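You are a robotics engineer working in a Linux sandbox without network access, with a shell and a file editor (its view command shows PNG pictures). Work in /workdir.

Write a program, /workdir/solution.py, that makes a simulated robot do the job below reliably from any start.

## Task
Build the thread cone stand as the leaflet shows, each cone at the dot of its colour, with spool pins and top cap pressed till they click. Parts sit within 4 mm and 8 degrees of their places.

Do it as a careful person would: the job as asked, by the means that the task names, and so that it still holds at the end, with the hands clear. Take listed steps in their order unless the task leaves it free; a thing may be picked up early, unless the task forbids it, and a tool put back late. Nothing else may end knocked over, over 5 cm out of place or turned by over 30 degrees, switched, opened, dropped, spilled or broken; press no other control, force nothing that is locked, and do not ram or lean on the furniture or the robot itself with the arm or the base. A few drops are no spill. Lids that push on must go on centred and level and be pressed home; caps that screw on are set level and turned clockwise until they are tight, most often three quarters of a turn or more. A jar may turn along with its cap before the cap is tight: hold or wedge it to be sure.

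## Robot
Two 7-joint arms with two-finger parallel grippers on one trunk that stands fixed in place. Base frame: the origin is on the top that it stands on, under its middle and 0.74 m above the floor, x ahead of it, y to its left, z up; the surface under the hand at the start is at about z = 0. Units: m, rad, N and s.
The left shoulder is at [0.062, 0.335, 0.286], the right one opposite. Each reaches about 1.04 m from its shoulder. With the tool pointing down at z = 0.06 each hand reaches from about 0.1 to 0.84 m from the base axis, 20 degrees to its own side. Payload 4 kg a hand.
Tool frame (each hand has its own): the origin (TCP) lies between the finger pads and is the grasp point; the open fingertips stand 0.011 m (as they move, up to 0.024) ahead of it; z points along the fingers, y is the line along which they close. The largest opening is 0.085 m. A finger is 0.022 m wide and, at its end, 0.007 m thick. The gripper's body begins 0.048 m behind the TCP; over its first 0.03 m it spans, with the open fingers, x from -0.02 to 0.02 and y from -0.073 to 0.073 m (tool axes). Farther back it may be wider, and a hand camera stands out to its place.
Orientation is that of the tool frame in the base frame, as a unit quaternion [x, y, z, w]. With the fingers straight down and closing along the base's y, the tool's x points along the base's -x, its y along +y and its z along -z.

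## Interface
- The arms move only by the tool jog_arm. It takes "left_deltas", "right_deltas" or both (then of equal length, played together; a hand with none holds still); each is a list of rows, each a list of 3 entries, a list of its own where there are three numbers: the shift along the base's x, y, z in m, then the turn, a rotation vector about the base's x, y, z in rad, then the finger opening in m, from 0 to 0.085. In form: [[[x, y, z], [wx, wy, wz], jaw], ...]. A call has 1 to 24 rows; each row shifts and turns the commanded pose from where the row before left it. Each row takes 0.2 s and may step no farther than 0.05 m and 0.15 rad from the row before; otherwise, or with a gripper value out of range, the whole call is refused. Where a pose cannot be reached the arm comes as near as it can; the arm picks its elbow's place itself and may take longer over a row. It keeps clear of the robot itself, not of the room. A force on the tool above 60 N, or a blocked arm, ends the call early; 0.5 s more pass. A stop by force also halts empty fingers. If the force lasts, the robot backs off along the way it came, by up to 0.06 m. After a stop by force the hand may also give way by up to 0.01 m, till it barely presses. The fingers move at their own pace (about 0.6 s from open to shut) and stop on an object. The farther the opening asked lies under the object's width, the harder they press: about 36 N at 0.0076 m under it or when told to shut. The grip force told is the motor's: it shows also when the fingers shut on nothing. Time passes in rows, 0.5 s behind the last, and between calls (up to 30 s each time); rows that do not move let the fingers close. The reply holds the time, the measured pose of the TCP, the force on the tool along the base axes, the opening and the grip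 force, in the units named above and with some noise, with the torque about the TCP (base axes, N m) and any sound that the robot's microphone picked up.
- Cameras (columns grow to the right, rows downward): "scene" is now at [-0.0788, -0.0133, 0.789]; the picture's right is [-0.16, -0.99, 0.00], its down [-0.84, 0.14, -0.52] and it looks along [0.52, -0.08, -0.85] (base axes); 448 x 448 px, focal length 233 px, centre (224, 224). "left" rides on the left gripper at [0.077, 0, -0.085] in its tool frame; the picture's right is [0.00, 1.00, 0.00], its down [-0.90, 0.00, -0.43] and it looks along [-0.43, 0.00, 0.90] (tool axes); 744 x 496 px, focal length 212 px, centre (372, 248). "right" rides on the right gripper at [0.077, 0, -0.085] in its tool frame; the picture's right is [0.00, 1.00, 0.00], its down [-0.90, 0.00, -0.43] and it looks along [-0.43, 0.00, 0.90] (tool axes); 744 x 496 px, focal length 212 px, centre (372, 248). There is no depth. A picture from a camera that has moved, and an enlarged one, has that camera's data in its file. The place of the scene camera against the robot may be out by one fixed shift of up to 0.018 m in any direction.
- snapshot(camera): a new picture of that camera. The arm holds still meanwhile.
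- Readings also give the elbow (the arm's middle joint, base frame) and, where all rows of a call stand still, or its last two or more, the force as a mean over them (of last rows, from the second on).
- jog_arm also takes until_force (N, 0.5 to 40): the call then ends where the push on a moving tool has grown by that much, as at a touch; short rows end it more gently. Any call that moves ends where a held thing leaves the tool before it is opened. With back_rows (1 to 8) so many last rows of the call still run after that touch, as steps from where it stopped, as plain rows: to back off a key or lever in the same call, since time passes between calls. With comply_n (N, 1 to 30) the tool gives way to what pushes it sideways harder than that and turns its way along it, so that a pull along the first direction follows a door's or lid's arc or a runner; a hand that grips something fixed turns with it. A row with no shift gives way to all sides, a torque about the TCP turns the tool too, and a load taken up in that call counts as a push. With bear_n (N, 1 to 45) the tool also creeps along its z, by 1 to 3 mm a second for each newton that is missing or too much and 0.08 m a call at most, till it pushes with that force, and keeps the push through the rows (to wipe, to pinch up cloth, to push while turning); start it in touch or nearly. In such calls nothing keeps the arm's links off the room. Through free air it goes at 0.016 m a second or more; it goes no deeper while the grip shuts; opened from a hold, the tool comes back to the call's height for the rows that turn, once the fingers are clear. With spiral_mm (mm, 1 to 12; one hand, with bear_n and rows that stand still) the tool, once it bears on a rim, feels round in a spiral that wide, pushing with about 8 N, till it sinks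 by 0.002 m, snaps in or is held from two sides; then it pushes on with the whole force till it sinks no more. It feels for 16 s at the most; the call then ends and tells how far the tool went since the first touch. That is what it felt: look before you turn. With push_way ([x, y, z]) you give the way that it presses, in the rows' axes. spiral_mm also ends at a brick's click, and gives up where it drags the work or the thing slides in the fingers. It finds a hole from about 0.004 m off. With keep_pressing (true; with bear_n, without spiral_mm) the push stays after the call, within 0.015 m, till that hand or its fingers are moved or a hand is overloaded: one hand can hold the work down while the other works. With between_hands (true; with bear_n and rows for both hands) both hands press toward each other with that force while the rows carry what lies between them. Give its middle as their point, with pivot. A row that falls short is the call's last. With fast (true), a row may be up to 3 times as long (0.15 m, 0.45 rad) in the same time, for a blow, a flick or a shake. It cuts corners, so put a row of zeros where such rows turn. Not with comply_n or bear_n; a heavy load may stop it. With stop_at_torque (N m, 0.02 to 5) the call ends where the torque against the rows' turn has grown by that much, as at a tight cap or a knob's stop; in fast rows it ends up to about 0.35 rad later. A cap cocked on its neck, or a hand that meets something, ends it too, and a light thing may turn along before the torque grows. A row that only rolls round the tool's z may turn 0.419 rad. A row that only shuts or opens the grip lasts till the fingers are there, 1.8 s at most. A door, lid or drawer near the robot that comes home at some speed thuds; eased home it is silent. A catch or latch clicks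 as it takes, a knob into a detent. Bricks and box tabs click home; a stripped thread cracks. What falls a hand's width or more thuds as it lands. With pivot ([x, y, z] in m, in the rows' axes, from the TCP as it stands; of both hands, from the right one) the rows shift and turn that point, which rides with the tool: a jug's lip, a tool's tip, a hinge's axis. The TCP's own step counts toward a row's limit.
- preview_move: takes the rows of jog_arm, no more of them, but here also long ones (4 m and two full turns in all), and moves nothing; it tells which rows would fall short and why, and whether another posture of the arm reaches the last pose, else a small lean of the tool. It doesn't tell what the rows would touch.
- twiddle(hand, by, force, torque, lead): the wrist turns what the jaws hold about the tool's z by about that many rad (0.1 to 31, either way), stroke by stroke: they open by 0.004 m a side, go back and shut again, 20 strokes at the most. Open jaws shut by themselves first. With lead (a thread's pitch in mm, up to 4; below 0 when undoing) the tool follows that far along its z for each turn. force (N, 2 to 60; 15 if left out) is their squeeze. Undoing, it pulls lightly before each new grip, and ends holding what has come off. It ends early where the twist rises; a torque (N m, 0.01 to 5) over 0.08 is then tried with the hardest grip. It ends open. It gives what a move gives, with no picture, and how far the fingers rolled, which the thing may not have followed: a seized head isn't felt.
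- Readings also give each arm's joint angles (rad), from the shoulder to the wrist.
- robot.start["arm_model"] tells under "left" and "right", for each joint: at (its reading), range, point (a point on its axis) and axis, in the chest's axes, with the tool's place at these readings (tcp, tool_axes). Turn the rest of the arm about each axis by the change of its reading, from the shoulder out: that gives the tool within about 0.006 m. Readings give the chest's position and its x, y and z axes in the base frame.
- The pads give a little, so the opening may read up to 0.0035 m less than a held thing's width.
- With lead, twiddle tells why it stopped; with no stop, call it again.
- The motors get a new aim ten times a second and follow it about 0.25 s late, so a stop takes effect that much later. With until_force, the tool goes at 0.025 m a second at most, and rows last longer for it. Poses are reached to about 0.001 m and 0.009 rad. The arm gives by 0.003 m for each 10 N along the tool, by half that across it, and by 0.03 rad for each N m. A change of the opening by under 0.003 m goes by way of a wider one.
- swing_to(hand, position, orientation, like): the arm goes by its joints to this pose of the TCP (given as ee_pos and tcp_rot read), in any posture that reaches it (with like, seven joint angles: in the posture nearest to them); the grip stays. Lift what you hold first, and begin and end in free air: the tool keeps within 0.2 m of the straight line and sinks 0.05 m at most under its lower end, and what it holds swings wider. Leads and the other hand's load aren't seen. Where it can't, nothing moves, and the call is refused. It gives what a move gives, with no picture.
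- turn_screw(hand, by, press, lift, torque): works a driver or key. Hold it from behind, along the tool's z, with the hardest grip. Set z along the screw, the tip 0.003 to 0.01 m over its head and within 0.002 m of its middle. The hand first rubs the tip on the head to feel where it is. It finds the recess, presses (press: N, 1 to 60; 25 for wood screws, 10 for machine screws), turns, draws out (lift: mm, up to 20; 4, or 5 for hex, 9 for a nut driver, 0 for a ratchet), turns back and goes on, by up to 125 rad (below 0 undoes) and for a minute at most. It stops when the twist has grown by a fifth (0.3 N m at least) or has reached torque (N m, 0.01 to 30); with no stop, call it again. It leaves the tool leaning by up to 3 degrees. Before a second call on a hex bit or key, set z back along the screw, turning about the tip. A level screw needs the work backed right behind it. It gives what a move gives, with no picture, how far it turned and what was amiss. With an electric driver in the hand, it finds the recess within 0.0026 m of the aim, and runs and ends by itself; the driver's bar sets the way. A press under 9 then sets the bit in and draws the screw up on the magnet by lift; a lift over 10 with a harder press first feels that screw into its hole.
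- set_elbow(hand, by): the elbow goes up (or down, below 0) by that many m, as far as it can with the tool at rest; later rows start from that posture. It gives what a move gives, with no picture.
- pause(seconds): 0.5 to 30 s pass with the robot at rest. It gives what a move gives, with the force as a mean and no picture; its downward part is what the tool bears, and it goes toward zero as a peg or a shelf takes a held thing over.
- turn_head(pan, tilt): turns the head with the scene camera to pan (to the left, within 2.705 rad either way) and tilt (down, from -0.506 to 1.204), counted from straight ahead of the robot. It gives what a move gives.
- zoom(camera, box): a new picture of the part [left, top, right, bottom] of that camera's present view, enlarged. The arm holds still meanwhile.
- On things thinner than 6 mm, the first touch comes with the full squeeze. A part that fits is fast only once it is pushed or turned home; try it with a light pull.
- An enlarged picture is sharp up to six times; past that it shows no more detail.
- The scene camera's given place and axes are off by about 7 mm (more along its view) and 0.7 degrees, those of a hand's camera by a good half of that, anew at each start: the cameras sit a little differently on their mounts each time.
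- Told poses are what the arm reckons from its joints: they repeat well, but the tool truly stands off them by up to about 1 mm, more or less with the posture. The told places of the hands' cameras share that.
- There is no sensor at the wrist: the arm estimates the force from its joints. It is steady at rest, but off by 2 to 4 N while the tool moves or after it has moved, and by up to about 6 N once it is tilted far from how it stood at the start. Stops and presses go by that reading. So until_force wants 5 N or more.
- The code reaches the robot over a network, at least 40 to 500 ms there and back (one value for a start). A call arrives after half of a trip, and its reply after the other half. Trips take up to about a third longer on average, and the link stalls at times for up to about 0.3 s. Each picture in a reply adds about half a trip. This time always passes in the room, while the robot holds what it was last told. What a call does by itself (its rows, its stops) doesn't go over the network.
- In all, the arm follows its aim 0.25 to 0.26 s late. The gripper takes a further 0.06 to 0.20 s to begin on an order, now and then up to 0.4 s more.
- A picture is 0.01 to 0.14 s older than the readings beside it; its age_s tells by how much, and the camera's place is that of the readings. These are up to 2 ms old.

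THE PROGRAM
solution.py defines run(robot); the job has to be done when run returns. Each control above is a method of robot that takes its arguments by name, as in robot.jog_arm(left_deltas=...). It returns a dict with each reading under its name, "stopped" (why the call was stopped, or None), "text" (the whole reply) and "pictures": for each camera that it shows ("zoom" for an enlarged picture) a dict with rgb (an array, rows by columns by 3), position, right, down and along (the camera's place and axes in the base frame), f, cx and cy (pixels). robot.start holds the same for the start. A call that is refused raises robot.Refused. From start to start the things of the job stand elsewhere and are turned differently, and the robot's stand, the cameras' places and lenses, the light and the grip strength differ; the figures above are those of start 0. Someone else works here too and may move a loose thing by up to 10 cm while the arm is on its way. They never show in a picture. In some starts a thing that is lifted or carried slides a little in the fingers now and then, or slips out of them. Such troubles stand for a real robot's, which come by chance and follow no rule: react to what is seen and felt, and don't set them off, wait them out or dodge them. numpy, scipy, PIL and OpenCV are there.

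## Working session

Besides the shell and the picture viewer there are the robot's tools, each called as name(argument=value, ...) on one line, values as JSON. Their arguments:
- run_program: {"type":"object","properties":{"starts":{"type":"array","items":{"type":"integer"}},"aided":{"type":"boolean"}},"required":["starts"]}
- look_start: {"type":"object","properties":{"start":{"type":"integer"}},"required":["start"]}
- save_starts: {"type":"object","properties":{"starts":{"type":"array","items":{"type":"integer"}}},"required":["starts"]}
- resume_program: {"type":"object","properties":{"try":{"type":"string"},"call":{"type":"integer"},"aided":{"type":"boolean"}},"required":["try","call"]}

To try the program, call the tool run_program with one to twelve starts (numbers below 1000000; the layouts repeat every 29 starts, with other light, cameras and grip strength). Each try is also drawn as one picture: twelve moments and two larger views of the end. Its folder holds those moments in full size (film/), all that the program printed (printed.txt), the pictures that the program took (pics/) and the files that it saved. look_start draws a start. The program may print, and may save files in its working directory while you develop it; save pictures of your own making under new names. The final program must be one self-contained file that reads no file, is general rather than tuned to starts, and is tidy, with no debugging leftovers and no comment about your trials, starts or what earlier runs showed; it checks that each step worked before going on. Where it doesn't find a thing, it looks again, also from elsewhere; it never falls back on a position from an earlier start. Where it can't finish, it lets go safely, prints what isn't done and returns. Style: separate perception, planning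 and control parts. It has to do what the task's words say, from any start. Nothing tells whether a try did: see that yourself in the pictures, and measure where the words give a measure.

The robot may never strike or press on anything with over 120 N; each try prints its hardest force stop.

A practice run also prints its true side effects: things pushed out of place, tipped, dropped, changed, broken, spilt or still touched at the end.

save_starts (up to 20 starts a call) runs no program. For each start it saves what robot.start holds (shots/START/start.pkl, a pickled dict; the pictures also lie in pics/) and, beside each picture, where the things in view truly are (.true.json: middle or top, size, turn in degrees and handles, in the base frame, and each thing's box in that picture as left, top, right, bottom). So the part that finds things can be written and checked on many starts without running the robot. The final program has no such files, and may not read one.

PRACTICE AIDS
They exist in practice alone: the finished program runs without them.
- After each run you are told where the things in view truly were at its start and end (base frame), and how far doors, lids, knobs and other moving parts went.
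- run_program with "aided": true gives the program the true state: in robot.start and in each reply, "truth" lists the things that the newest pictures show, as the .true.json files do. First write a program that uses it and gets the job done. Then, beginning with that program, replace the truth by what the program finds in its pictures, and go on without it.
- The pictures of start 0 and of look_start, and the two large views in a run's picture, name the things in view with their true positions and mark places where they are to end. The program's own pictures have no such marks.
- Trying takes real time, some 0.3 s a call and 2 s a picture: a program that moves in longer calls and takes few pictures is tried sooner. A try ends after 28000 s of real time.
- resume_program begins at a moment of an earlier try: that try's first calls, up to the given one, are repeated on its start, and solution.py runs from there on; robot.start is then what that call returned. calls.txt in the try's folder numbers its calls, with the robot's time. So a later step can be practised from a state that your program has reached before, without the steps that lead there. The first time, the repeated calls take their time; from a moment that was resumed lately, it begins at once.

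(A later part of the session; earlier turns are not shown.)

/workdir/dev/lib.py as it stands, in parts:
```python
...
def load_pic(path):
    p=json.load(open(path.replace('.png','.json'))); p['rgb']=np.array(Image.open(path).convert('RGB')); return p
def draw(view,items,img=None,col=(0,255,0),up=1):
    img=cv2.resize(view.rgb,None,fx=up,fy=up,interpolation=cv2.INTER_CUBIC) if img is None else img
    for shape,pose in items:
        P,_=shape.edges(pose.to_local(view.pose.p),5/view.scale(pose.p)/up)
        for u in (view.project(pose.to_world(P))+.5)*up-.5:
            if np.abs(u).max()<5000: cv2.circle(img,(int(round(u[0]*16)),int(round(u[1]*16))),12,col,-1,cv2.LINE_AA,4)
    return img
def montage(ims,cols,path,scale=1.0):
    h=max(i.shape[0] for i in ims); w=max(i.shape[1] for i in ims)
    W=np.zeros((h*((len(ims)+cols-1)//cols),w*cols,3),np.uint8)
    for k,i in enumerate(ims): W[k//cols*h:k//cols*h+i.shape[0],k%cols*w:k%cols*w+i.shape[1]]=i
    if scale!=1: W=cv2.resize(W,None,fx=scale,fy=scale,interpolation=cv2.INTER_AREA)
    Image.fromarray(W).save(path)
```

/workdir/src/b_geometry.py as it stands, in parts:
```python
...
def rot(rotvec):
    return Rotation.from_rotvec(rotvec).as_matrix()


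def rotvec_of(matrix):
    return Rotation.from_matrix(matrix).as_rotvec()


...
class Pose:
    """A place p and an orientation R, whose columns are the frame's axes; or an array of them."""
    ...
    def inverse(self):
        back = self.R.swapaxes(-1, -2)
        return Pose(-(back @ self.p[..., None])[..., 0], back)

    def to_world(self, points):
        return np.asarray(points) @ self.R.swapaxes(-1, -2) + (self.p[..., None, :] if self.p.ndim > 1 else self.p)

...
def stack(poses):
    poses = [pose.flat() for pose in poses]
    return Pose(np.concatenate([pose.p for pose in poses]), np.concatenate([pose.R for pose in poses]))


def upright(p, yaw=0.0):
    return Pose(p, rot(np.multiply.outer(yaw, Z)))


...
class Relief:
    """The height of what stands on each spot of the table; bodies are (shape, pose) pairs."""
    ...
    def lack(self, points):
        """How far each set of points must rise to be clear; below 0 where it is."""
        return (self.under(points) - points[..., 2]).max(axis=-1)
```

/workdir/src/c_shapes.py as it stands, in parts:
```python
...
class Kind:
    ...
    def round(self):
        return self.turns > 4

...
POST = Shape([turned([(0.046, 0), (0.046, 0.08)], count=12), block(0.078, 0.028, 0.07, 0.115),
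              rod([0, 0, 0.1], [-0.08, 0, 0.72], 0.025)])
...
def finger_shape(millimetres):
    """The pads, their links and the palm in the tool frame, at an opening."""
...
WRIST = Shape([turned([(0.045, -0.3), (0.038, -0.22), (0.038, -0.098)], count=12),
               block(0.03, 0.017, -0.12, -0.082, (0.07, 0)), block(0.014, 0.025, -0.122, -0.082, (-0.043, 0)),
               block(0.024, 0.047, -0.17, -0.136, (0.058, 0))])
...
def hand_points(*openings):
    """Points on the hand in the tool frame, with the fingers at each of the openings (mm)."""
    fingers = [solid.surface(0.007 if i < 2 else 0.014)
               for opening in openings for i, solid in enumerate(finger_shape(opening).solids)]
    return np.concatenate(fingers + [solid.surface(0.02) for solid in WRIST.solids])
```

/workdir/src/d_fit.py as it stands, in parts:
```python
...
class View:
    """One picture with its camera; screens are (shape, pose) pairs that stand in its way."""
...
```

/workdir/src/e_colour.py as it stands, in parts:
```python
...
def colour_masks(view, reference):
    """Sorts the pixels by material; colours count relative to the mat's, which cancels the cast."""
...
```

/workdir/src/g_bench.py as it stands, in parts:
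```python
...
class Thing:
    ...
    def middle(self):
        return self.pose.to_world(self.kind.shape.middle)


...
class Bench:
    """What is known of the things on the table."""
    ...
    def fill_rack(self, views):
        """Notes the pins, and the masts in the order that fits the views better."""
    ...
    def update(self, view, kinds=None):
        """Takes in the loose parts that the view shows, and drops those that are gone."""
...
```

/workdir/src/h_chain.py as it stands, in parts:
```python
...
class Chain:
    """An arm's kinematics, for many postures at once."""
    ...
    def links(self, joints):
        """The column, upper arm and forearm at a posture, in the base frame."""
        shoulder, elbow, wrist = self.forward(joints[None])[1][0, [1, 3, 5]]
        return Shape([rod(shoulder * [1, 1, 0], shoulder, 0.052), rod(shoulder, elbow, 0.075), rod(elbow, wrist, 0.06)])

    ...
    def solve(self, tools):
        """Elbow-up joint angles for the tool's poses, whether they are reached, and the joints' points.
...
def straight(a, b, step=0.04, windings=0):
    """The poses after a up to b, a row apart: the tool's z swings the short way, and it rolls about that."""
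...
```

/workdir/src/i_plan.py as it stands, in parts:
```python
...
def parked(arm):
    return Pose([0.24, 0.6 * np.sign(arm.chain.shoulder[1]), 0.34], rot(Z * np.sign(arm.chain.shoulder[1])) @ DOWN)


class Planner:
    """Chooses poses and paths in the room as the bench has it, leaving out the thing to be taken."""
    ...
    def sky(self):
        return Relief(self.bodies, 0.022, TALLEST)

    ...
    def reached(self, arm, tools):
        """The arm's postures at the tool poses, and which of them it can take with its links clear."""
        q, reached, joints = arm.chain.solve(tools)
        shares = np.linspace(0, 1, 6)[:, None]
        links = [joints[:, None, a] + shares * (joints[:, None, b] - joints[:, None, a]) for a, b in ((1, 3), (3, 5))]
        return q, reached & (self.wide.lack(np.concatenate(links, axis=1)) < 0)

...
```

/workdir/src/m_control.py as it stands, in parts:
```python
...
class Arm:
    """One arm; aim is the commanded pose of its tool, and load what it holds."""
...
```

```bash
cd /workdir && cat src/f_parts.py src/g_bench.py; cat dev/trace.py dev/survey_only.py dev/lib.py dev/cols.py
```

```text
@functools.lru_cache(maxsize=None)
def attitudes(kind):
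    """The orientations in which a part may rest on a level top, standing ones first."""
    step = min(0.4, 0.6 * kind.width / kind.shape.radius)

    def all_round(span):
        return upright(np.zeros(3), compass(int(np.ceil(span / step)), span))

    ways = [] if kind.slim else [all_round(2 * np.pi / kind.turns)]
    if kind is not BAR:
        ways.append(all_round(np.pi if kind.two_ended else 2 * np.pi) @ Pose(R=rot(Y * (np.pi / 2 + kind.slope))))
    if kind in (HOLDER, CAP):
        ways.append(Pose(R=rot(np.pi * Y)))
    return stack(ways).R


def resting(shape, turn, middle, ground):
    """The pose of a shape that is let down onto the ground with its middle over a spot."""
    pose = Pose(middle - turn @ shape.middle, turn)
    return pose.shifted(np.multiply.outer(ground.lack(pose.to_world(shape.surface)), Z))


def ways_to_rest(shape, pose, ground):
    """Poses near the given one, each with how far its tilt may be off: level, and tipped over an edge."""
    middle = pose.to_world(shape.middle)
    level = resting(shape, pose.R, middle, ground)
    if np.ptp(ground.under(np.concatenate([level.to_world(shape.corners) + 0.003 * d for d in (X, -X, Y, -Y)]))) < 0.002:
        return [(level, 0.004)]
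    most = min(0.3, 0.008 / np.ptp(level.to_world(shape.corners)[:, :2], axis=0).max() * 2.5)
    ways = [(level, 0.02)]
    for angle in (0.4 * most, 0.8 * most):
        tipped = resting(shape, rot(circle(angle, 0, 16)) @ pose.R, middle, ground)
        ways.append((tipped[tipped.to_world([shape.middle])[:, 0, 2].argmin()], 0.2 * most))
    return ways


def match_colour(view, kind, pose, reach):
    """How well the part's colour fills its outline and ends there, 1 at best, and the pose, moved by
    up to reach, at which it does."""
    middle = pose.to_world(kind.shape.middle)
    scale = view.scale(middle)
    shrink = min(1.0, (14 if reach else 28) / (scale * kind.width))
    corners = view.project(pose.to_world(kind.shape.solids[0].corners)) * shrink
    rim, slack = int(np.ceil(0.22 * kind.width * scale * shrink)), int(reach * scale * shrink)
    origin = np.floor(corners.min(axis=0)) - rim - 1
    size = (corners.max(axis=0) - origin).astype(int) + rim + 3
    if size.max() > 600:
        return 0.0, pose
    inside = np.zeros(size[::-1], np.float32)
    cv2.fillConvexPoly(inside, cv2.convexHull(np.rint((corners - origin) * 16).astype(np.int32)), 1, shift=4)
    border = cv2.dilate(inside, cv2.getStructuringElement(cv2.MORPH_ELLIPSE, (2 * rim + 1,) * 2)) - inside
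    patch = cv2.warpAffine(colour_evidence(view, kind.material), np.c_[np.eye(2) * shrink, slack - origin],
                           tuple((size + 2 * slack).tolist()), borderValue=0.5)
    scores = cv2.matchTemplate(patch, inside / inside.sum() - border / border.sum(), cv2.TM_CCORR)
    _, score, _, place = cv2.minMaxLoc(scores)
    moved = view.on_level(view.project(middle) + (np.array(place) - slack) / shrink, middle[2])
    return score, pose.shifted(moved - middle)


def colour_evidence(view, material):
    return np.where(view.blind, 0.5, view.masks[material]).astype(np.float32)


def colour_patches(view, kind, wanted):
    """The middle pixels of the part-sized patches of its colour, at places that wanted lets pass."""
    pixels = np.argwhere((view.masks[kind.material] & ~view.blind)[::3, ::3])[:, ::-1] * 3
    spots = view.on_level(pixels, MAT_TOP + min(kind.shape.height / 2, kind.width))
    keep = wanted(spots) & (view.scale(spots) * kind.width > 6)
    pixels, spots = pixels[keep], spots[keep]
    for _ in range(150):
        if not len(spots):
            break
        near = np.linalg.norm(spots - spots[0], axis=1) < 2.2 * kind.shape.radius
        middle = spots[near].mean(axis=0)
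        near = np.linalg.norm(spots - middle, axis=1) < 1.4 * kind.shape.radius
        if 9 * near.sum() > 0.25 * (view.scale(middle) * kind.width) ** 2:
            yield pixels[near].mean(axis=0)
        near[0] = True
        pixels, spots = pixels[~near], spots[~near]


# A part as one view has it: the rating is 1 at best, and scale is the view's in pixels per metre.
Sighting = namedtuple("Sighting", "pose rating scale")


def fit_part(view, kind, guesses, ground, screens):
    """The best sighting that the guessed poses lead to."""
    best = Sighting(guesses[0], 0.0, 0.0)
    for guess in guesses:
        pixel = view.project(guess.to_world(kind.shape.middle))
        for pose, tilt in ways_to_rest(kind.shape, guess, ground):
            middle = pose.to_world(kind.shape.middle)
            pose, scale = pose.shifted(view.on_level(pixel, middle[2]) - middle), view.scale(middle)
            shift = 0.0012 + 0.03 * kind.width + 1 / scale
            spin = 0 if kind.round and abs(pose.axis[2]) > 0.8 else min(0.12, 0.2 * kind.width / kind.shape.radius)
            fit = fit_shape(kind.shape, pose, [view], [shift, shift, 0.0006 + 0.02 * tilt, tilt, tilt, spin],
                            screens=screens)
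            rating = (fit.support * min(1, fit.shown / 0.5) + match_colour(view, kind, fit.pose, 0)[0]) / 2
            rating -= 0.03 * (pose.tilt > 0.8) + 0.015 * (tilt > 0.03)
            if rating > best.rating:
                best = Sighting(fit.pose, rating, scale)
    return best


def sight_parts(view, kind, ground, screens, wanted, tries=3):
    """The sightings of a kind of part that lies loose in the view."""
    sightings = []
    for pixel in colour_patches(view, kind, wanted):
        spot = view.on_level(pixel, MAT_TOP + kind.width / 2)
        matches = []
        for turn in attitudes(kind):
            height = ground.under(spot) - ((kind.shape.corners - kind.shape.middle) @ turn[2]).min()
            pose = Pose(view.on_level(pixel, height) - turn @ kind.shape.middle, turn)
            matches.append(match_colour(view, kind, pose, 0.7 * kind.shape.radius))
        order = sorted(range(len(matches)), key=lambda i: -matches[i][0])
        if matches[order[0]][0] > 0.3:
            chosen = order[:tries] + [0] * (kind.round and not kind.slim and 0 not in order[:tries])
            sighting = fit_part(view, kind, [matches[i][1] for i in chosen], ground, screens)
            if sighting.rating > 0.38 and wanted(sighting.pose.to_world([kind.shape.middle]))[0]:
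                sightings.append(sighting)
    return sightings


@dataclass(eq=False)
class Thing:
    """A part on the table; its state is loose, racked or seated."""
    kind: Kind
    pose: Pose
    state: str = "loose"
    rating: float = 1.0
    scale: float = 0.0
    inspected: bool = False
    staged: int = 0

    @property
    def body(self):
        return self.kind.shape, self.pose

    @property
    def middle(self):
        return self.pose.to_world(self.kind.shape.middle)


def refit(view, thing, screens):
    """A close fit of a thing whose pose is well known."""
    spin = 0 if thing.kind.round and abs(thing.pose.axis[2]) > 0.8 else min(0.03, 0.0015 / thing.kind.shape.radius)
    return fit_shape(*thing.body, [view], [0.002, 0.002, 0.0003, 0.003, 0.003, spin], screens=screens)


class Bench:
    """What is known of the things on the table."""

    def __init__(self, board, plate):
        self.things, self.seated, self.ghosts = [], {}, []
        self.missing = list(LOOSE_PARTS)
        self.board = board
        self.put_plate(plate)

    def put_plate(self, plate):
        """Takes a new pose of the plate, which carries the seated parts along."""
        for thing in self.seated.values():
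            thing.pose = plate @ self.plate.inverse() @ thing.pose
        self.plate = plate
        self.ground = Relief([(BOARD, self.board), (PLATE, plate)], 0.0)

    def slots(self, kind):
        """The poses of the rack's slots for a slim part."""
        row, z = (PIN_SLOTS, PIN_SLOT_FLOOR) if kind is PIN else (MAST_SLOTS, MAT_TOP)
        return [self.board @ Pose([x, RACK_Y, z]) for x in row]

    def fill_rack(self, views):
        """Notes the pins, and the masts in the order that fits the views better."""
        def support(masts):
            return sum(fit_shape(kind.shape, slot, [view], [0.002, 0.002, 0.0005, 0, 0, 0]).support
                       for kind, slot in zip(masts, self.slots(LOWER_MAST)) for view in views)

        masts = max(itertools.permutations((LOWER_MAST, UPPER_MAST)), key=support)
        for kind, slot in zip((PIN,) * 4 + masts, self.slots(PIN) + self.slots(LOWER_MAST)):
            self.things.append(Thing(kind, slot, "racked", inspected=True))

    def bodies(self, without=None):
        return [(BOARD, self.board), (LEAFLET, self.board), (PLATE, self.plate)] + [
            thing.body for thing in self.things if thing is not without]

    def seat(self, step):
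        """The pose at which the step's part ends: in line with the part that it goes on."""
        seat = self.plate @ Pose([step.x, 0, step.z])
        return Pose(self.seated[step.on].pose.p, seat.R).at_height(seat.p[2]) if step.on else seat

    def target(self, step):
        """The body that takes up the step's part."""
        if not step.on:
            return PLATE, self.plate
        below = self.seated[step.on]
        return BAR_WITH_PEG if below.kind is BAR else below.kind.shape, below.pose

    def note_seated(self, step, pose):
        self.seated[step] = Thing(step.kind, pose, "seated")
        self.things.append(self.seated[step])
        if step.kind in self.missing:
            self.missing.remove(step.kind)

    def free(self, kind):
        """The likeliest sightings of the kind's parts that are yet to be built in."""
        found = sorted((t for t in self.things if t.kind is kind and t.state != "seated"), key=lambda t: -t.rating)
        return found if kind.slim else found[:self.missing.count(kind)]

    def unseen(self):
        """The kinds of which some part has not been seen well."""
        return {kind for kind in self.missing
                if sum(thing.rating > 0.55 for thing in self.free(kind)) < self.missing.count(kind)}

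    def forget(self, thing, ghost=False):
        """Drops a thing; a ghost is a place that only looked like it."""
        self.things.remove(thing)
        if ghost:
            self.ghosts.append(thing)

    def open_to(self, view, kind):
        """A test of which places in the view a loose part of the kind may be seen at."""
        others = [t.body for t in self.things if t.state == "seated" or t.kind is not kind and t.rating > 0.55]
        walls = [(LEAFLET, self.board), (POST, Pose()), (COLUMNS, Pose())]

        def wanted(spots):
            on_table = (spots[:, 0] > -0.03) & (spots[:, 0] < 1.1) & (np.abs(spots[:, 1]) < 0.75)
            on_table[on_table] = view.shows(spots[on_table], others + walls, margin=0)
            return on_table

        return wanted, others

    def update(self, view, kinds=None):
        """Takes in the loose parts that the view shows, and drops those that are gone."""
        for kind in sorted(set(kinds or self.missing), key=lambda k: (-k.shape.radius, k.name)):
            wanted, others = self.open_to(view, kind)
            known = [t for t in self.things if t.kind is kind and t.state == "loose"]
            for thing in known:
                shown = view.shows(thing.pose.to_world(kind.shape.corners), others + [(PLATE, self.plate)]).mean() > 0.75
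                if shown and view.scale(thing.middle) * kind.width > 10 and not kind.slim:
                    if match_colour(view, kind, thing.pose, 0.012)[0] < 0.2:
                        self.forget(thing)
            for sighting in sight_parts(view, kind, self.ground, others, wanted):
                self._merge(Thing(kind, sighting.pose, "loose", sighting.rating, sighting.scale))

    def _merge(self, new):
        def close(thing):
            reach = 0.5 * new.kind.width + 0.5 * new.kind.shape.radius
            return thing.kind is new.kind and np.linalg.norm(thing.middle - new.middle) < reach

        if new.rating < 0.65 and any(map(close, self.ghosts)):
            return
        old = next((t for t in self.things if t.state == "loose" and close(t)), None)
        if old is None:
            self.things.append(new)
        elif old.inspected and np.linalg.norm(old.middle - new.middle) < 0.008:
            return
        elif new.rating + 0.1 * np.log(new.scale / old.scale) > old.rating or new.rating > 0.7:
            old.pose, old.rating, old.scale, old.inspected = new.pose, new.rating, new.scale, False

    def inspect(self, view, thing):
        """Measures a loose thing in a close view; returns whether it is there."""
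        wanted, others = self.open_to(view, thing.kind)
        sightings = sight_parts(view, thing.kind, self.ground, others, wanted, tries=6)
        sightings = [s for s in sightings if np.linalg.norm(s.pose.p - thing.pose.p) < 2.2 * thing.kind.shape.radius]
        best = max(sightings + [fit_part(view, thing.kind, [thing.pose], self.ground, others)], key=lambda s: s.rating)
        thing.pose, thing.rating, thing.scale, thing.inspected = *best, best.rating > 0.45
        return thing.inspected


class Eyes:
    """Takes pictures and keeps what is known of each camera."""

    def __init__(self, robot, arms):
        self.robot, self.arms = robot, arms
        self.mounts = {}
        self.lenses = {name: View(picture) for name, picture in robot.start["pictures"].items()}
        self.mat = {name: mat_colour(view.rgb) for name, view in self.lenses.items()}

    def take(self, camera, points=None):
        """A view from the camera, enlarged to the points where there are some."""
        if points is None:
            picture = self.robot.snapshot(camera=camera)["pictures"][camera]
            self.lenses[camera] = View(picture)
        else:
            picture = self.robot.zoom(camera=camera, box=self._box(camera, points))["pictures"]["zoom"]
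        view = View(picture, self.mounts.get(camera, Pose()), [(POST, Pose())])
        for side, arm in self.arms.items():
            view.screens += [(finger_shape(round(arm.width * 1000)), arm.pose)]
            view.screens += [] if side == camera else [(WRIST, arm.pose), (arm.chain.links(arm.joints), Pose())]
        colour = mat_colour(view.rgb)
        if colour is not None and (points is None or self.mat[camera] is None):
            self.mat[camera] = colour
        view.masks = colour_masks(view, self.mat["scene"] if self.mat[camera] is None else self.mat[camera])
        return view

    def _box(self, camera, points):
        lens = self.lenses[camera]
        lens.pose = self.arms[camera].pose @ CAMERA if camera in self.arms else lens.told
        lens.pose = lens.pose @ self.mounts.get(camera, Pose())
        pixels = lens.project(points).clip(0, lens.size)
        low, high = pixels.min(axis=0), pixels.max(axis=0)
        half = lens.size / 2 * np.clip(((high - low) / lens.size).max(), 1 / 6, 1)
        middle = np.clip((low + high) / 2, half, lens.size - half)
        return np.r_[middle - half, middle + half].tolist()


def around(shape, pose, margin):
    corners = pose.to_world(shape.corners)
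    return np.concatenate([corners + margin * d for d in (X, -X, Y, -Y)])




# ---- development tracing (not part of the final program)
import pickle, time, traceback
np.set_printoptions(precision=4,suppress=True,linewidth=170)
_T={'t':0.0,'n':0,'pic':0,'views':[],'truth':{},'last':''}
def _log(*a): print(f"[{_T['t']:.0f}s c{_T['n']} p{_T['pic']}]",*a,flush=True)
def _mm(v): return (np.asarray(v)*1000).round(1)
class _Spy:
    def __init__(s,robot): s._r=robot; s.start=robot.start; s.Refused=robot.Refused
    def __getattr__(s,name):
        f=getattr(s._r,name)
        def call(**k):
            r=f(**k); _T['n']+=1; _T['t']=r.get('time_s',_T['t']); _T['pic']+=len(r.get('pictures') or {})
            keys=('time_s','left_','right_','chest','head ','left joints','right joints','Picture','picture')
            ex=[l for l in r['text'].split('\n') if l and not l.startswith(keys)]
            if name=='preview_move':
                if 'every row is in reach' not in r['text']: _log('   preview:',r['text'][:260].replace('\n',' | '))
            elif name in('jog_arm','set_elbow','swing_to'):
                ex=[l[:150] for l in ex if not('until_force' in k and l.startswith('stopped in row') and 'touch' in l.lower())]
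                if ex: _log('   ',name,{a:b for a,b in k.items() if 'deltas' not in a},ex)
                _T['reply']=r
            if r.get('truth'):
                now=[(t['name'],np.array(t['centre']),t['tilt']) for t in r['truth']]
                _T['truth']=now
            return r
        return call
def _wrap(cls,name,before=None,after=None):
    f=getattr(cls,name) if isinstance(cls,type) else cls[name]
    def g(*a,**k):
        if before: before(*a,**k)
        t=time.process_time(); r=f(*a,**k)
        if after: after(r,time.process_time()-t,*a,**k)
        return r
    if isinstance(cls,type): setattr(cls,name,g)
    else: cls[name]=g
def _take(v,dt,self,cam,pts=None):
    _T['views'].append(dict(pic=_T['pic'],cam=cam,zoom=pts is not None,mount=self.mounts.get(cam) and (np.array(self.mounts[cam].p),np.array(self.mounts[cam].R)),mat=self.mat[cam],
        arms={s:(np.array(a.pose.p),np.array(a.pose.R),a.width,a.joints) for s,a in self.arms.items()},truth=_T['truth']))
    v.number=len(_T['views'])-1
_wrap(Eyes,'take',after=_take)
_FITS=[]
def _fit(r,dt,shape,pose,views,spread,*a,**k):
    nm=next((n for n,s in [(x.name,x.shape) for x in [PIN,LOWER_MAST,UPPER_MAST]+LOOSE_PARTS]+[('plate',PLATE),('board',BOARD),('peg',BAR_WITH_PEG)] if s is shape),'?')
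    caller=traceback.extract_stack(limit=3)[0].name
    if caller not in('fit_part','find_plate','calibrate','<genexpr>'):
        _FITS.append((getattr(views[0],'number',-1),caller,nm,np.array(pose.p),np.array(pose.R),np.array(r.pose.p),np.array(r.pose.R),r.support))
        _log(f'   fit {caller} {nm} v{getattr(views[0],"number",-1)} d',_mm(r.pose.p-pose.p),'rot',(rotvec_of(r.pose.R@pose.R.T)*57.3).round(1),f'sup {r.support:.2f} shown {r.shown:.2f}')
_wrap(globals(),'fit_shape',after=_fit)
def _th(t): return f'{t.kind.name}({t.middle[0]:.3f},{t.middle[1]:.3f},{t.middle[2]:.3f} T{np.degrees(t.pose.tilt):.0f} r{t.rating:.2f})'
def _things(b): _log('things:',*[_th(t) for t in b.things if t.state=='loose'])
_wrap(Builder,'survey',after=lambda r,dt,b:(_log('survey cpu',round(dt,1),'board',b.bench.board.p,b.bench.board.yaw.round(3),'scene',_mm(b.eyes.mounts['scene'].p),[s.kind.name for s in b.steps[8:12]]),_things(b.bench)))
_wrap(Builder,'calibrate',after=lambda r,dt,b,a:_log('calibrated',a.side,len(r),_mm(b.eyes.mounts[a.side].p),rotvec_of(b.eyes.mounts[a.side].R),'plate',b.bench.plate.p,b.bench.plate.yaw.round(4)))
_wrap(Builder,'install',before=lambda b,s:_log('== STEP',s.kind.name,s.x))
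_wrap(Builder,'look_at',before=lambda b,a,pts,*r,**k:_log('  look',a.side,pts.mean(0).round(3)))
def _ch(r,dt,b,s):
    t,ways,stage=r; w=ways[0]
    _log('  choose',_th(t),'insp' if t.inspected else '',w.arm.side,f'cost {w.cost:.1f} pitch {np.degrees(np.pi-w.held.tilt):.0f} tooltilt {np.degrees(np.pi-w.grasp.tilt):.0f} held',_mm(w.held.p),'STAGE' if stage else '',f'cpu {dt:.1f}')
_wrap(Builder,'choose',after=_ch)
def _insp(r,dt,b,v,t):
    _FITS.append((v.number,'inspect',t.kind.name,np.array(t.pose.p),np.array(t.pose.R),np.array(t.pose.p),np.array(t.pose.R),t.rating)); _log('  inspected',f'v{v.number}',_th(t),f'cpu {dt:.1f}')
_wrap(Bench,'inspect',after=_insp)
_wrap(Bench,'forget',before=lambda b,t,ghost=False:_log('  forget',_th(t),'ghost' if ghost else '') if traceback.extract_stack(limit=3)[0].name!='take' else None)
_wrap(Builder,'take',after=lambda r,dt,b,t,w:_log('  take',r,'width',w[0].arm.width,'q',w[0].arm.joints.round(1)))
_wrap(Builder,'slide_in',before=lambda b,a,s,g:_T.update(home=g@a.load.held.inverse()),after=lambda r,dt,b,a,s,g:(_log('  slide_in',r,'q',a.joints.round(1)),_T.pop('home')))
_wrap(Arm,'feel',after=lambda r,dt,a,p,f,*x:_log('   feel',f,r,_mm(a.pose.p-_T.get('home',p).p),'F',_T['reply'][a.side+'_ft_force']) if r or 'home' in _T else None)
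_run=run
def run(robot):
    try: _run(_Spy(robot))
    finally:
        pickle.dump((_T['views'],_FITS),open('trace.pkl','wb')); _log('end, cpu',round(time.process_time()))

Builder.install=lambda self,step:None
import glob, json, pickle, sys, os
for _f in sorted(glob.glob('/workdir/src/[a-y]_*.py')):
    exec(compile(open(_f).read(), _f, 'exec'))
from PIL import Image
np.set_printoptions(precision=4,suppress=True,linewidth=170)
def load_pic(path):
    p=json.load(open(path.replace('.png','.json'))); p['rgb']=np.array(Image.open(path).convert('RGB')); return p
def draw(view,items,img=None,col=(0,255,0),up=1):
    img=cv2.resize(view.rgb,None,fx=up,fy=up,interpolation=cv2.INTER_CUBIC) if img is None else img
    for shape,pose in items:
        P,_=shape.edges(pose.to_local(view.pose.p),5/view.scale(pose.p)/up)
        for u in (view.project(pose.to_world(P))+.5)*up-.5:
            if np.abs(u).max()<5000: cv2.circle(img,(int(round(u[0]*16)),int(round(u[1]*16))),12,col,-1,cv2.LINE_AA,4)
    return img
def montage(ims,cols,path,scale=1.0):
    h=max(i.shape[0] for i in ims); w=max(i.shape[1] for i in ims)
    W=np.zeros((h*((len(ims)+cols-1)//cols),w*cols,3),np.uint8)
    for k,i in enumerate(ims): W[k//cols*h:k//cols*h+i.shape[0],k%cols*w:k%cols*w+i.shape[1]]=i
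    if scale!=1: W=cv2.resize(W,None,fx=scale,fy=scale,interpolation=cv2.INTER_AREA)
    Image.fromarray(W).save(path)
from lib import *
def truth(s):
    T={}
    for c in ('scene','left','right'):
        for t in json.load(open(f'/workdir/shots/{s}/pics/000_{c}.true.json'))['things']: T[(t['name'],tuple(t['centre']))]=t
    return list(T.values())
def mat_colour(rgb):
    a=cv2.blur(rgb,(3,3)).astype(np.float32)+4; r,g,b=a[...,0],a[...,1],a[...,2]
    m=(r>1.15*g)&(b>0.98*g)&(r<1.8*g)&(b<1.35*g)&(r>50)
    return np.median(a[m],axis=0),m.sum()
if __name__=='__main__':
  S={}
  for s in range(20):
    d=pickle.load(open(f'/workdir/shots/{s}/start.pkl','rb')); T=truth(s); line=f'{s} '
    for c in ('scene','left','right'):
        v=View(d['pictures'][c]); mc,n=mat_colour(v.rgb); line+=f' {mc.astype(int)}'
        if c=='scene': continue
        R=Rotation.from_quat(d[c+'_tcp_rot']).as_matrix(); tool=Pose(d[c+'_ee_pos'],R)
        if s<3: print((tool.inverse()@v.told).p,(tool.inverse()@v.told).axis)
        v.screens=[hand_screen(0.085,tool)]
        for t in T:
            if t['name'] in('spool pin','lower mast','upper mast'): continue
            P=np.array([t['centre']])
            if not v.shows(P,margin=10)[0]: continue
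            u=v.project(P)[0].round().astype(int); rr=max(1,int(v.scale(P[0])*min(t['size'][:2])*0.3))
            px=v.rgb[u[1]-rr:u[1]+rr+1,u[0]-rr:u[0]+rr+1].reshape(-1,3)+4.0
            S.setdefault(t['name'],[]).append(np.log(np.median(px,axis=0)/mc))
    print(line)
  for k,a in S.items():
    a=np.array(a); f=np.c_[a.mean(1),a[:,0]-a[:,1],a[:,2]-a[:,1]]
    print(k,len(a),'L,rg,bg',*[np.percentile(f[:,i],[3,25,50,75,97]).round(2) for i in range(3)])
  d=pickle.load(open(f'/workdir/shots/1/start.pkl','rb')); ims=[]
  v=View(d['pictures']['right']); tool=Pose(d['right_ee_pos'],Rotation.from_quat(d['right_tcp_rot']).as_matrix())
  mc,_=mat_colour(v.rgb)
  for n,(x,y) in dict(table=(200,100),table2=(270,260),floor=(60,100),plate=(450,140),cap=(364,45),cap2=(364,38),rack=(445,198),leaf=(470,275),wall=(500,470),grip=(370,450),pad=(283,310),dotY=(602,95),dotR=(555,95),dotG=(490,96),dotB=(443,96)).items():
    a=np.log((v.rgb[y-1:y+2,x-1:x+2].reshape(-1,3).mean(0)+4)/mc); print(n,np.round([a.mean(),a[0]-a[1],a[2]-a[1]],2),end='; ')
  sc=hand_screen(0.085,tool); yy,xx=np.mgrid[0:496:4,0:744:4]; px=np.c_[xx.ravel(),yy.ravel()]
  hid=~v.shows(v.on_level(px,0),[sc],-5); im=v.rgb.copy(); im[px[hid,1],px[hid,0]]=(0,255,0); ims.append(im[230:,100:644])
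  p=load_pic('/workdir/runs/004_start0/pics/026_left.png'); v=View(p); tool=v.told@Pose([0.077,0,-0.0843],np.array([[0,1,0],[-.9026,0,-.4305],[-.4305,0,.9026]]).T).inverse()
  hid=~v.shows(v.on_level(px,0),[hand_screen(0,tool)],-5); im=v.rgb.copy(); im[px[hid,1],px[hid,0]]=(0,255,0); ims.append(im[230:,100:644])
  montage(ims,2,'/workdir/m1.png')
```

```bash
cd /workdir && cat runs/011_start1/printed.txt | cut -c1-220 | tail -120; ls runs/011_start1 runs/011_start1/pics | head -80
```

```text
[6s c3 p0]     set_elbow {'hand': 'left', 'by': 0.15} ['left hand out of reach, approached as far as the arm can: row 1']
[14s c6 p0]     set_elbow {'hand': 'right', 'by': 0.15} ['right hand out of reach, approached as far as the arm can: row 1']
[15s c17 p10]    fit find_board board v0 d [-3.2  4.   9.3] rot [0.1 1.2 0. ] sup 0.68 shown 0.93
[15s c17 p10]    fit find_stand board v0 d [-3.9  0.4  4.6] rot [-0.9  0.7 -0.6] sup 0.66 shown 0.43
[15s c17 p10]   look left [0.35  0.074 0.024]
[25s c22 p12]   look left [0.35  0.074 0.024]
[31s c26 p14]   look left [0.35  0.074 0.024]
[35s c30 p16] calibrated left 3 [-1.5 -0.7  6.2] [ 0.0057 -0.0019 -0.0144] plate [0.3304 0.0801 0.006 ] -1.5744
[35s c30 p16]    fit survey board v11 d [1.8 0.2 0. ] rot [0.  0.  0.4] sup 0.47 shown 0.77
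[35s c30 p16] survey cpu 14.3 board [0.3551 0.0807 0.    ] -1.579 scene [ 4.7 55.7  3.2] ['yellow cone', 'red cone', 'green cone', 'blue cone']
[35s c30 p16] things: cone holder(0.152,-0.209,0.019 T13 r0.79) top cap(0.227,-0.150,0.017 T90 r0.80) red cone(0.402,-0.287,0.056 T6 r0.65) cone holder(0.231,0.337,0.022 T0 r0.82) cone holder(0.528,-0.490,0.018 T96 r0.40
The stand is built.
[35s c30 p16] end, cpu 15
Traceback (most recent call last):
  File "solution.py", line 1819, in run
    try: _run(_Spy(robot))
         ~~~~^^^^^^^^^^^^^
  File "solution.py", line 1750, in run
    builder.park(arm)
    ~~~~~~~~~~~~^^^^^
  File "solution.py", line 1456, in park
    raise Trouble(f"the {arm.side} arm finds no way back")
<run_path>.Trouble: the left arm finds no way back
runs/011_start1:
calls.txt
film
film.png
pics
printed.txt
solution.py
trace.pkl

runs/011_start1/pics:
000_left.json
000_left.png
000_right.json
000_right.png
000_scene.json
000_scene.png
010_scene.json
010_scene.png
011_zoom.json
011_zoom.png
012_zoom.json
012_zoom.png
013_zoom.json
013_zoom.png
014_zoom.json
014_zoom.png
015_zoom.json
015_zoom.png
016_zoom.json
016_zoom.png
017_zoom.json
017_zoom.png
018_zoom.json
018_zoom.png
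019_zoom.json
019_zoom.png
024_zoom.json
024_zoom.png
025_left.json
025_left.png
029_zoom.json
029_zoom.png
030_left.json
030_left.png
033_zoom.json
033_zoom.png
034_left.json
034_left.png
```

```bash
cd /workdir && cat runs/011_start1/calls.txt | tail -20; cat > dev/t3.py <<'EOF'
from lib import *
views,fits=pickle.load(open('/workdir/runs/011_start1/trace.pkl','rb'))
d=pickle.load(open('/workdir/shots/1/start.pkl','rb'))
class R: start=d
arm=Arm(R,'left')
p,Rm,w,q=views[-1]['arms']['left']
arm.pose=arm.aim=Pose(p,Rm); arm.joints=q; arm.width=w
print(p,Rm,q)
print([ (v['arms']['left'][3].round(2), v['arms']['right'][3].round(2)) for v in views[-7::2]])
bench=Bench(upright([0.3551,0.0807,0],-1.579),upright([0.3304,0.0801,0.006],-1.5744))
pl=Planner(bench)
goal=parked(arm)
print(arm.chain.solve(stack([goal])))
for w in (0,1,-1):
    path=straight(arm.aim,goal,0.03,w)
    qq,r=pl.reached(arm,path)
    print(w,r.astype(int),np.unwrap(np.r_[q[6],qq[:,6]]).round(1))
    print(arm.chain.solve(path)[1].astype(int))
    pts=hand_points(85)
    print(pl.sky.lack(path.to_world(pts)).round(3)); print(Relief(pl.trunk,0.004).lack(path.to_world(pts)).round(3))
EOF
cd dev && python3 t3.py
```

```text
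11 16.0 s zoom
12 16.4 s zoom
13 16.7 s zoom
14 17.1 s zoom
15 17.4 s zoom
16 17.7 s zoom
17 18.1 s zoom
18 18.9 s preview_move
19 23.8 s jog_arm
20 24.9 s jog_arm
21 25.1 s zoom
22 25.5 s snapshot
23 26.0 s preview_move
24 30.8 s jog_arm
25 31.0 s zoom
26 31.3 s snapshot
27 31.9 s preview_move
28 34.6 s jog_arm
29 34.8 s zoom
30 35.1 s snapshot
[0.2786 0.2229 0.2715] [[ 0.445  -0.8467  0.2916]
 [-0.8181 -0.5168 -0.2521]
 [ 0.3641 -0.1264 -0.9227]] [-0.602 -0.459 -0.442  2.334 -0.581  1.04   1.478]
[(array([-2.11,  0.18, -1.31,  1.69,  0.18,  1.4 ,  2.92]), array([ 0.75, -0.09,  1.68,  1.74,  0.09,  1.4 ,  3.05])), (array([-2.19, -0.86, -2.36,  1.07, -0.39,  1.77,  2.34]), array([ 0.75, -0.09,  1.68,  1.74,  0.09,  1.4 ,  3.05])), (array([-1.28, -0.8 , -1.32,  1.92, -0.77,  1.51,  0.13]), array([ 0.75, -0.09,  1.68,  1.74,  0.09,  1.4 ,  3.05])), (array([-0.6 , -0.46, -0.44,  2.33, -0.58,  1.04,  1.48]), array([ 0.75, -0.09,  1.68,  1.74,  0.09,  1.4 ,  3.05]))]
(array([[-0.9862,  0.0366,  0.    ,  1.7158, -0.0001,  1.3891,  3.1282]]), array([ True]), array([[[0.0599, 0.33  , 0.1575],
        [0.0554, 0.333 , 0.2858],
        [0.0543, 0.3429, 0.4961],
        [0.0639, 0.3458, 0.7062],
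        [0.1823, 0.5133, 0.6686],
        [0.2399, 0.6002, 0.6495],
        [0.24  , 0.6   , 0.482 ]]]))
0 [1 1 1 1 1 1 1 1 1 1 1 1 1] [1.5 1.2 1.5 1.7 1.9 2.1 2.2 2.4 2.5 2.7 2.8 2.9 3.  3.1]
[1 1 1 1 1 1 1 1 1 1 1 1 1]
[-0.109 -0.114 -0.119 -0.124 -0.13  -0.136 -0.142 -0.148 -0.155 -0.162 -0.168 -0.175 -0.182]
[-0.252 -0.257 -0.262 -0.267 -0.273 -0.279 -0.285 -0.291 -0.298 -0.305 -0.311 -0.318 -0.325]
1 [1 1 1 1 1 1 1 1 1 1 1 1 1 1 1 1 1 1 1 1 1 1 1 1 1 1 1 1 1 1 1 1 1 1 1 1 1 1 1 1 1 1 1 1 1 1 1 1 1 1 1 1 1] [1.5 1.2 1.3 1.5 1.7 1.9 2.1 2.2 2.4 2.6 2.8 2.9 3.1 3.3 3.4 3.6 3.8 3.9 4.1 4.3 4.4 4.6 4.8 4.9 5.1 5.2 5.4 5.5 5.7 5.9 6.  6.2 6.3 6.5 6.6 6.8 6.9 7.1 7.2 7.4 7.5 7.7
 7.8 8.  8.1 8.2 8.4 8.5 8.7 8.8 9.  9.1 9.3 9.4]
[1 1 1 1 1 1 1 1 1 1 1 1 1 1 1 1 1 1 1 1 1 1 1 1 1 1 1 1 1 1 1 1 1 1 1 1 1 1 1 1 1 1 1 1 1 1 1 1 1 1 1 1 1]
[-0.103 -0.103 -0.103 -0.103 -0.104 -0.105 -0.106 -0.108 -0.11  -0.111 -0.113 -0.114 -0.117 -0.119 -0.122 -0.125 -0.128 -0.131 -0.134 -0.137 -0.137 -0.137 -0.137 -0.137
 -0.138 -0.139 -0.14  -0.141 -0.142 -0.144 -0.145 -0.147 -0.149 -0.15  -0.152 -0.154 -0.156 -0.158 -0.16  -0.162 -0.165 -0.167 -0.168 -0.169 -0.17  -0.171 -0.173 -0.174
 -0.176 -0.177 -0.179 -0.18  -0.182]
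[-0.246 -0.246 -0.246 -0.246 -0.247 -0.248 -0.249 -0.251 -0.253 -0.254 -0.256 -0.257 -0.26  -0.262 -0.265 -0.268 -0.271 -0.274 -0.277 -0.28  -0.28  -0.28  -0.28  -0.28
 -0.281 -0.282 -0.283 -0.284 -0.285 -0.287 -0.288 -0.29  -0.292 -0.293 -0.295 -0.297 -0.299 -0.301 -0.303 -0.305 -0.308 -0.31  -0.311 -0.312 -0.313 -0.314 -0.316 -0.317
 -0.319 -0.32  -0.322 -0.323 -0.325]
-1 [1 1 1 1 1 1 1 1 1 1 1 1 1 1 1 1 1 1 1 1 1 1 1 1 1 1 1 1 1 1 1 1 1 1 1 1 1 1] [ 1.5  0.9  0.8  0.7  0.7  0.6  0.5  0.4  0.3  0.2  0.1  0.  -0.1 -0.2 -0.3 -0.4 -0.5 -0.6 -0.7 -0.8 -0.9 -1.  -1.2 -1.3 -1.4 -1.5 -1.6 -1.8 -1.9 -2.  -2.1 -2.3 -2.4
 -2.5 -2.6 -2.8 -2.9 -3.  -3.2]
[1 1 1 1 1 1 1 1 1 1 1 1 1 1 1 1 1 1 1 1 1 1 1 1 1 1 1 1 1 1 1 1 1 1 1 1 1 1]
[-0.108 -0.113 -0.114 -0.114 -0.114 -0.114 -0.115 -0.115 -0.117 -0.118 -0.12  -0.122 -0.124 -0.127 -0.129 -0.131 -0.134 -0.136 -0.139 -0.142 -0.145 -0.148 -0.151 -0.154
 -0.157 -0.159 -0.16  -0.161 -0.163 -0.164 -0.166 -0.168 -0.17  -0.173 -0.175 -0.177 -0.18  -0.182]
[-0.251 -0.256 -0.257 -0.257 -0.257 -0.257 -0.258 -0.258 -0.26  -0.261 -0.263 -0.265 -0.267 -0.27  -0.272 -0.274 -0.277 -0.279 -0.282 -0.285 -0.288 -0.291 -0.294 -0.297
 -0.3   -0.302 -0.303 -0.304 -0.306 -0.307 -0.309 -0.311 -0.313 -0.316 -0.318 -0.32  -0.323 -0.325]
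```

```bash
cd /workdir && cat >> dev/lib.py <<'EOF'

def run_views(run):
    """the views of a traced run, rebuilt"""
    run=glob.glob(f'/workdir/runs/{run}_*')[0]; s=int(run.split('start')[-1])
    metas,fits=pickle.load(open(run+'/trace.pkl','rb'))[:2]
    files=[f for f in sorted(glob.glob(run+'/pics/*.png'),key=lambda f:int(os.path.basename(f).split('_')[0])) if not os.path.basename(f).startswith('000')]
    d=pickle.load(open('/workdir/shots/0/start.pkl','rb'))
    if os.path.exists(run+'/start.pkl'): d=pickle.load(open(run+'/start.pkl','rb'))
    chains={a:Chain(d['arm_model'][a],Pose(d['chest position'],np.array(d['chest axes']).T)) for a in('left','right')}
    def get(i):
        m=metas[i]; v=View(load_pic(files[i]),Pose(*m['mount']) if m['mount'] else Pose(),[(POST,Pose())])
        for side,(p,R,w,q) in m['arms'].items():
            v.screens+=[(finger_shape(round(w*1000)),Pose(p,R))]
            v.screens+=[] if side==m['cam'] else [(WRIST,Pose(p,R)),(chains[side].links(q),Pose())]
        v.masks=colour_masks(v,m['mat']); v.meta=m; v.file=files[i]
        return v
    return get,metas,fits
def th(t): return f'{t.kind.name}({t.middle[0]:.3f},{t.middle[1]:.3f},{t.middle[2]:.3f} T{np.degrees(t.pose.tilt):.0f} r{t.rating:.2f})'
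EOF
cat > dev/t4.py <<'EOF'
from lib import *
import time
get,metas,fits=run_views('011')
V=[get(i) for i in range(len(metas))]
board0=[f for f in fits if f[1]=='find_stand'][0]; board0=Pose(board0[5],board0[6])
B=Bench(upright([0.3551,0.0807,0],-1.579),upright([0.3304,0.0801,0.006],-1.5744))
mount=Pose([-1.5e-3,-0.7e-3,6.2e-3],rot([0.0057,-0.0019,-0.0144]))
close=V[11::2]
for v in close: v.pose=v.told@mount
B.fill_rack(close)
m=V[0].told.inverse()@B.board@board0.inverse()@V[0].told
print(m.p,rotvec_of(m.R))
for v in V[:10]: v.pose=v.told@m
ims=[]
for i,v in enumerate(V[1:10]+close):
    n=len(B.things); B.update(v); print(i,[th(t) for t in B.things[n:]])
for v in [V[0]]+close:
    img=draw(v,[t.body for t in B.things if t.rating>0.6],up=1.6 if v is V[0] else 1)
    ims.append(draw(v,[t.body for t in B.things if t.rating<=0.6],img,(255,0,0),up=1.6 if v is V[0] else 1)[-496:])
print([th(t) for t in B.things if t.state=='loose'])
montage(ims,2,'/workdir/m1.png')
EOF
cd dev && python3 t4.py
```

```text
[0.0047 0.0556 0.0032] [ 0.0328 -0.0127  0.0039]
0 ['cone holder(0.148,-0.202,0.020 T12 r0.66)', 'top cap(0.223,-0.149,0.017 T90 r0.53)']
1 ['red cone(0.403,-0.287,0.056 T5 r0.63)', 'cone holder(0.222,0.326,0.024 T96 r0.59)']
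2 []
3 []
4 ['cone holder(0.537,-0.498,0.018 T96 r0.39)', 'top cap(0.351,-0.475,0.011 T90 r0.40)', 'top cap(0.033,-0.473,0.010 T0 r0.39)']
5 []
6 ['green cone(0.343,0.407,0.061 T2 r0.71)']
7 []
8 []
9 ['guide bar(0.215,0.090,0.011 T0 r0.57)', 'guide bar(0.272,0.683,0.005 T0 r0.46)', 'blue cone(0.501,0.284,0.062 T0 r0.68)', 'yellow cone(0.470,-0.149,0.061 T0 r0.67)', 'mast joiner(0.227,0.003,0.016 T90 r0.46)', 'mast joiner(0.143,0.136,0.010 T90 r0.54)', 'mast joiner(0.224,0.063,0.016 T90 r0.53)', 'mast joiner(0.222,0.159,0.016 T90 r0.52)', 'mast joiner(0.439,0.315,0.030 T0 r0.70)', 'cone holder(0.132,0.136,0.016 T0 r0.80)', 'cone holder(0.564,-0.113,0.019 T102 r0.47)', 'cone holder(0.565,0.200,0.018 T101 r0.42)', 'cone holder(0.564,0.257,0.018 T109 r0.50)']
10 ['mast joiner(0.221,0.099,0.016 T90 r0.52)']
11 ['mast joiner(0.491,0.401,0.018 T98 r0.46)', 'mast joiner(0.238,0.321,0.030 T0 r0.41)', 'cone holder(1.054,0.414,0.018 T96 r0.40)', 'cone holder(0.327,0.087,0.067 T13 r0.39)', 'cone holder(0.778,0.354,0.018 T96 r0.58)', 'cone holder(0.492,0.415,0.022 T0 r0.83)']
['cone holder(0.152,-0.209,0.019 T13 r0.79)', 'top cap(0.227,-0.150,0.017 T90 r0.79)', 'red cone(0.402,-0.287,0.056 T6 r0.65)', 'cone holder(0.231,0.337,0.022 T0 r0.82)', 'cone holder(0.537,-0.498,0.018 T96 r0.39)', 'top cap(0.351,-0.475,0.011 T90 r0.40)', 'top cap(0.033,-0.473,0.010 T0 r0.39)', 'green cone(0.345,0.408,0.061 T0 r0.74)', 'guide bar(0.216,0.080,0.011 T0 r0.75)', 'guide bar(0.272,0.683,0.005 T0 r0.46)', 'blue cone(0.502,0.281,0.061 T0 r0.70)', 'yellow cone(0.470,-0.149,0.061 T0 r0.67)', 'mast joiner(0.220,-0.002,0.016 T90 r0.53)', 'mast joiner(0.143,0.136,0.010 T90 r0.54)', 'mast joiner(0.224,0.063,0.016 T90 r0.53)', 'mast joiner(0.222,0.159,0.016 T90 r0.52)', 'mast joiner(0.438,0.311,0.030 T0 r0.75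)', 'cone holder(0.132,0.135,0.016 T0 r0.76)', 'cone holder(0.564,-0.113,0.019 T102 r0.47)', 'cone holder(0.557,0.217,0.018 T100 r0.44)', 'cone holder(0.564,0.257,0.018 T109 r0.50)', 'mast joiner(0.221,0.099,0.016 T90 r0.52)', 'mast joiner(0.491,0.401,0.018 T98 r0.46)', 'mast joiner(0.238,0.321,0.030 T0 r0.41)', 'cone holder(1.054,0.414,0.018 T96 r0.40)', 'cone holder(0.327,0.087,0.067 T13 r0.39)', 'cone holder(0.778,0.354,0.018 T96 r0.58)', 'cone holder(0.492,0.415,0.022 T0 r0.83)']
```

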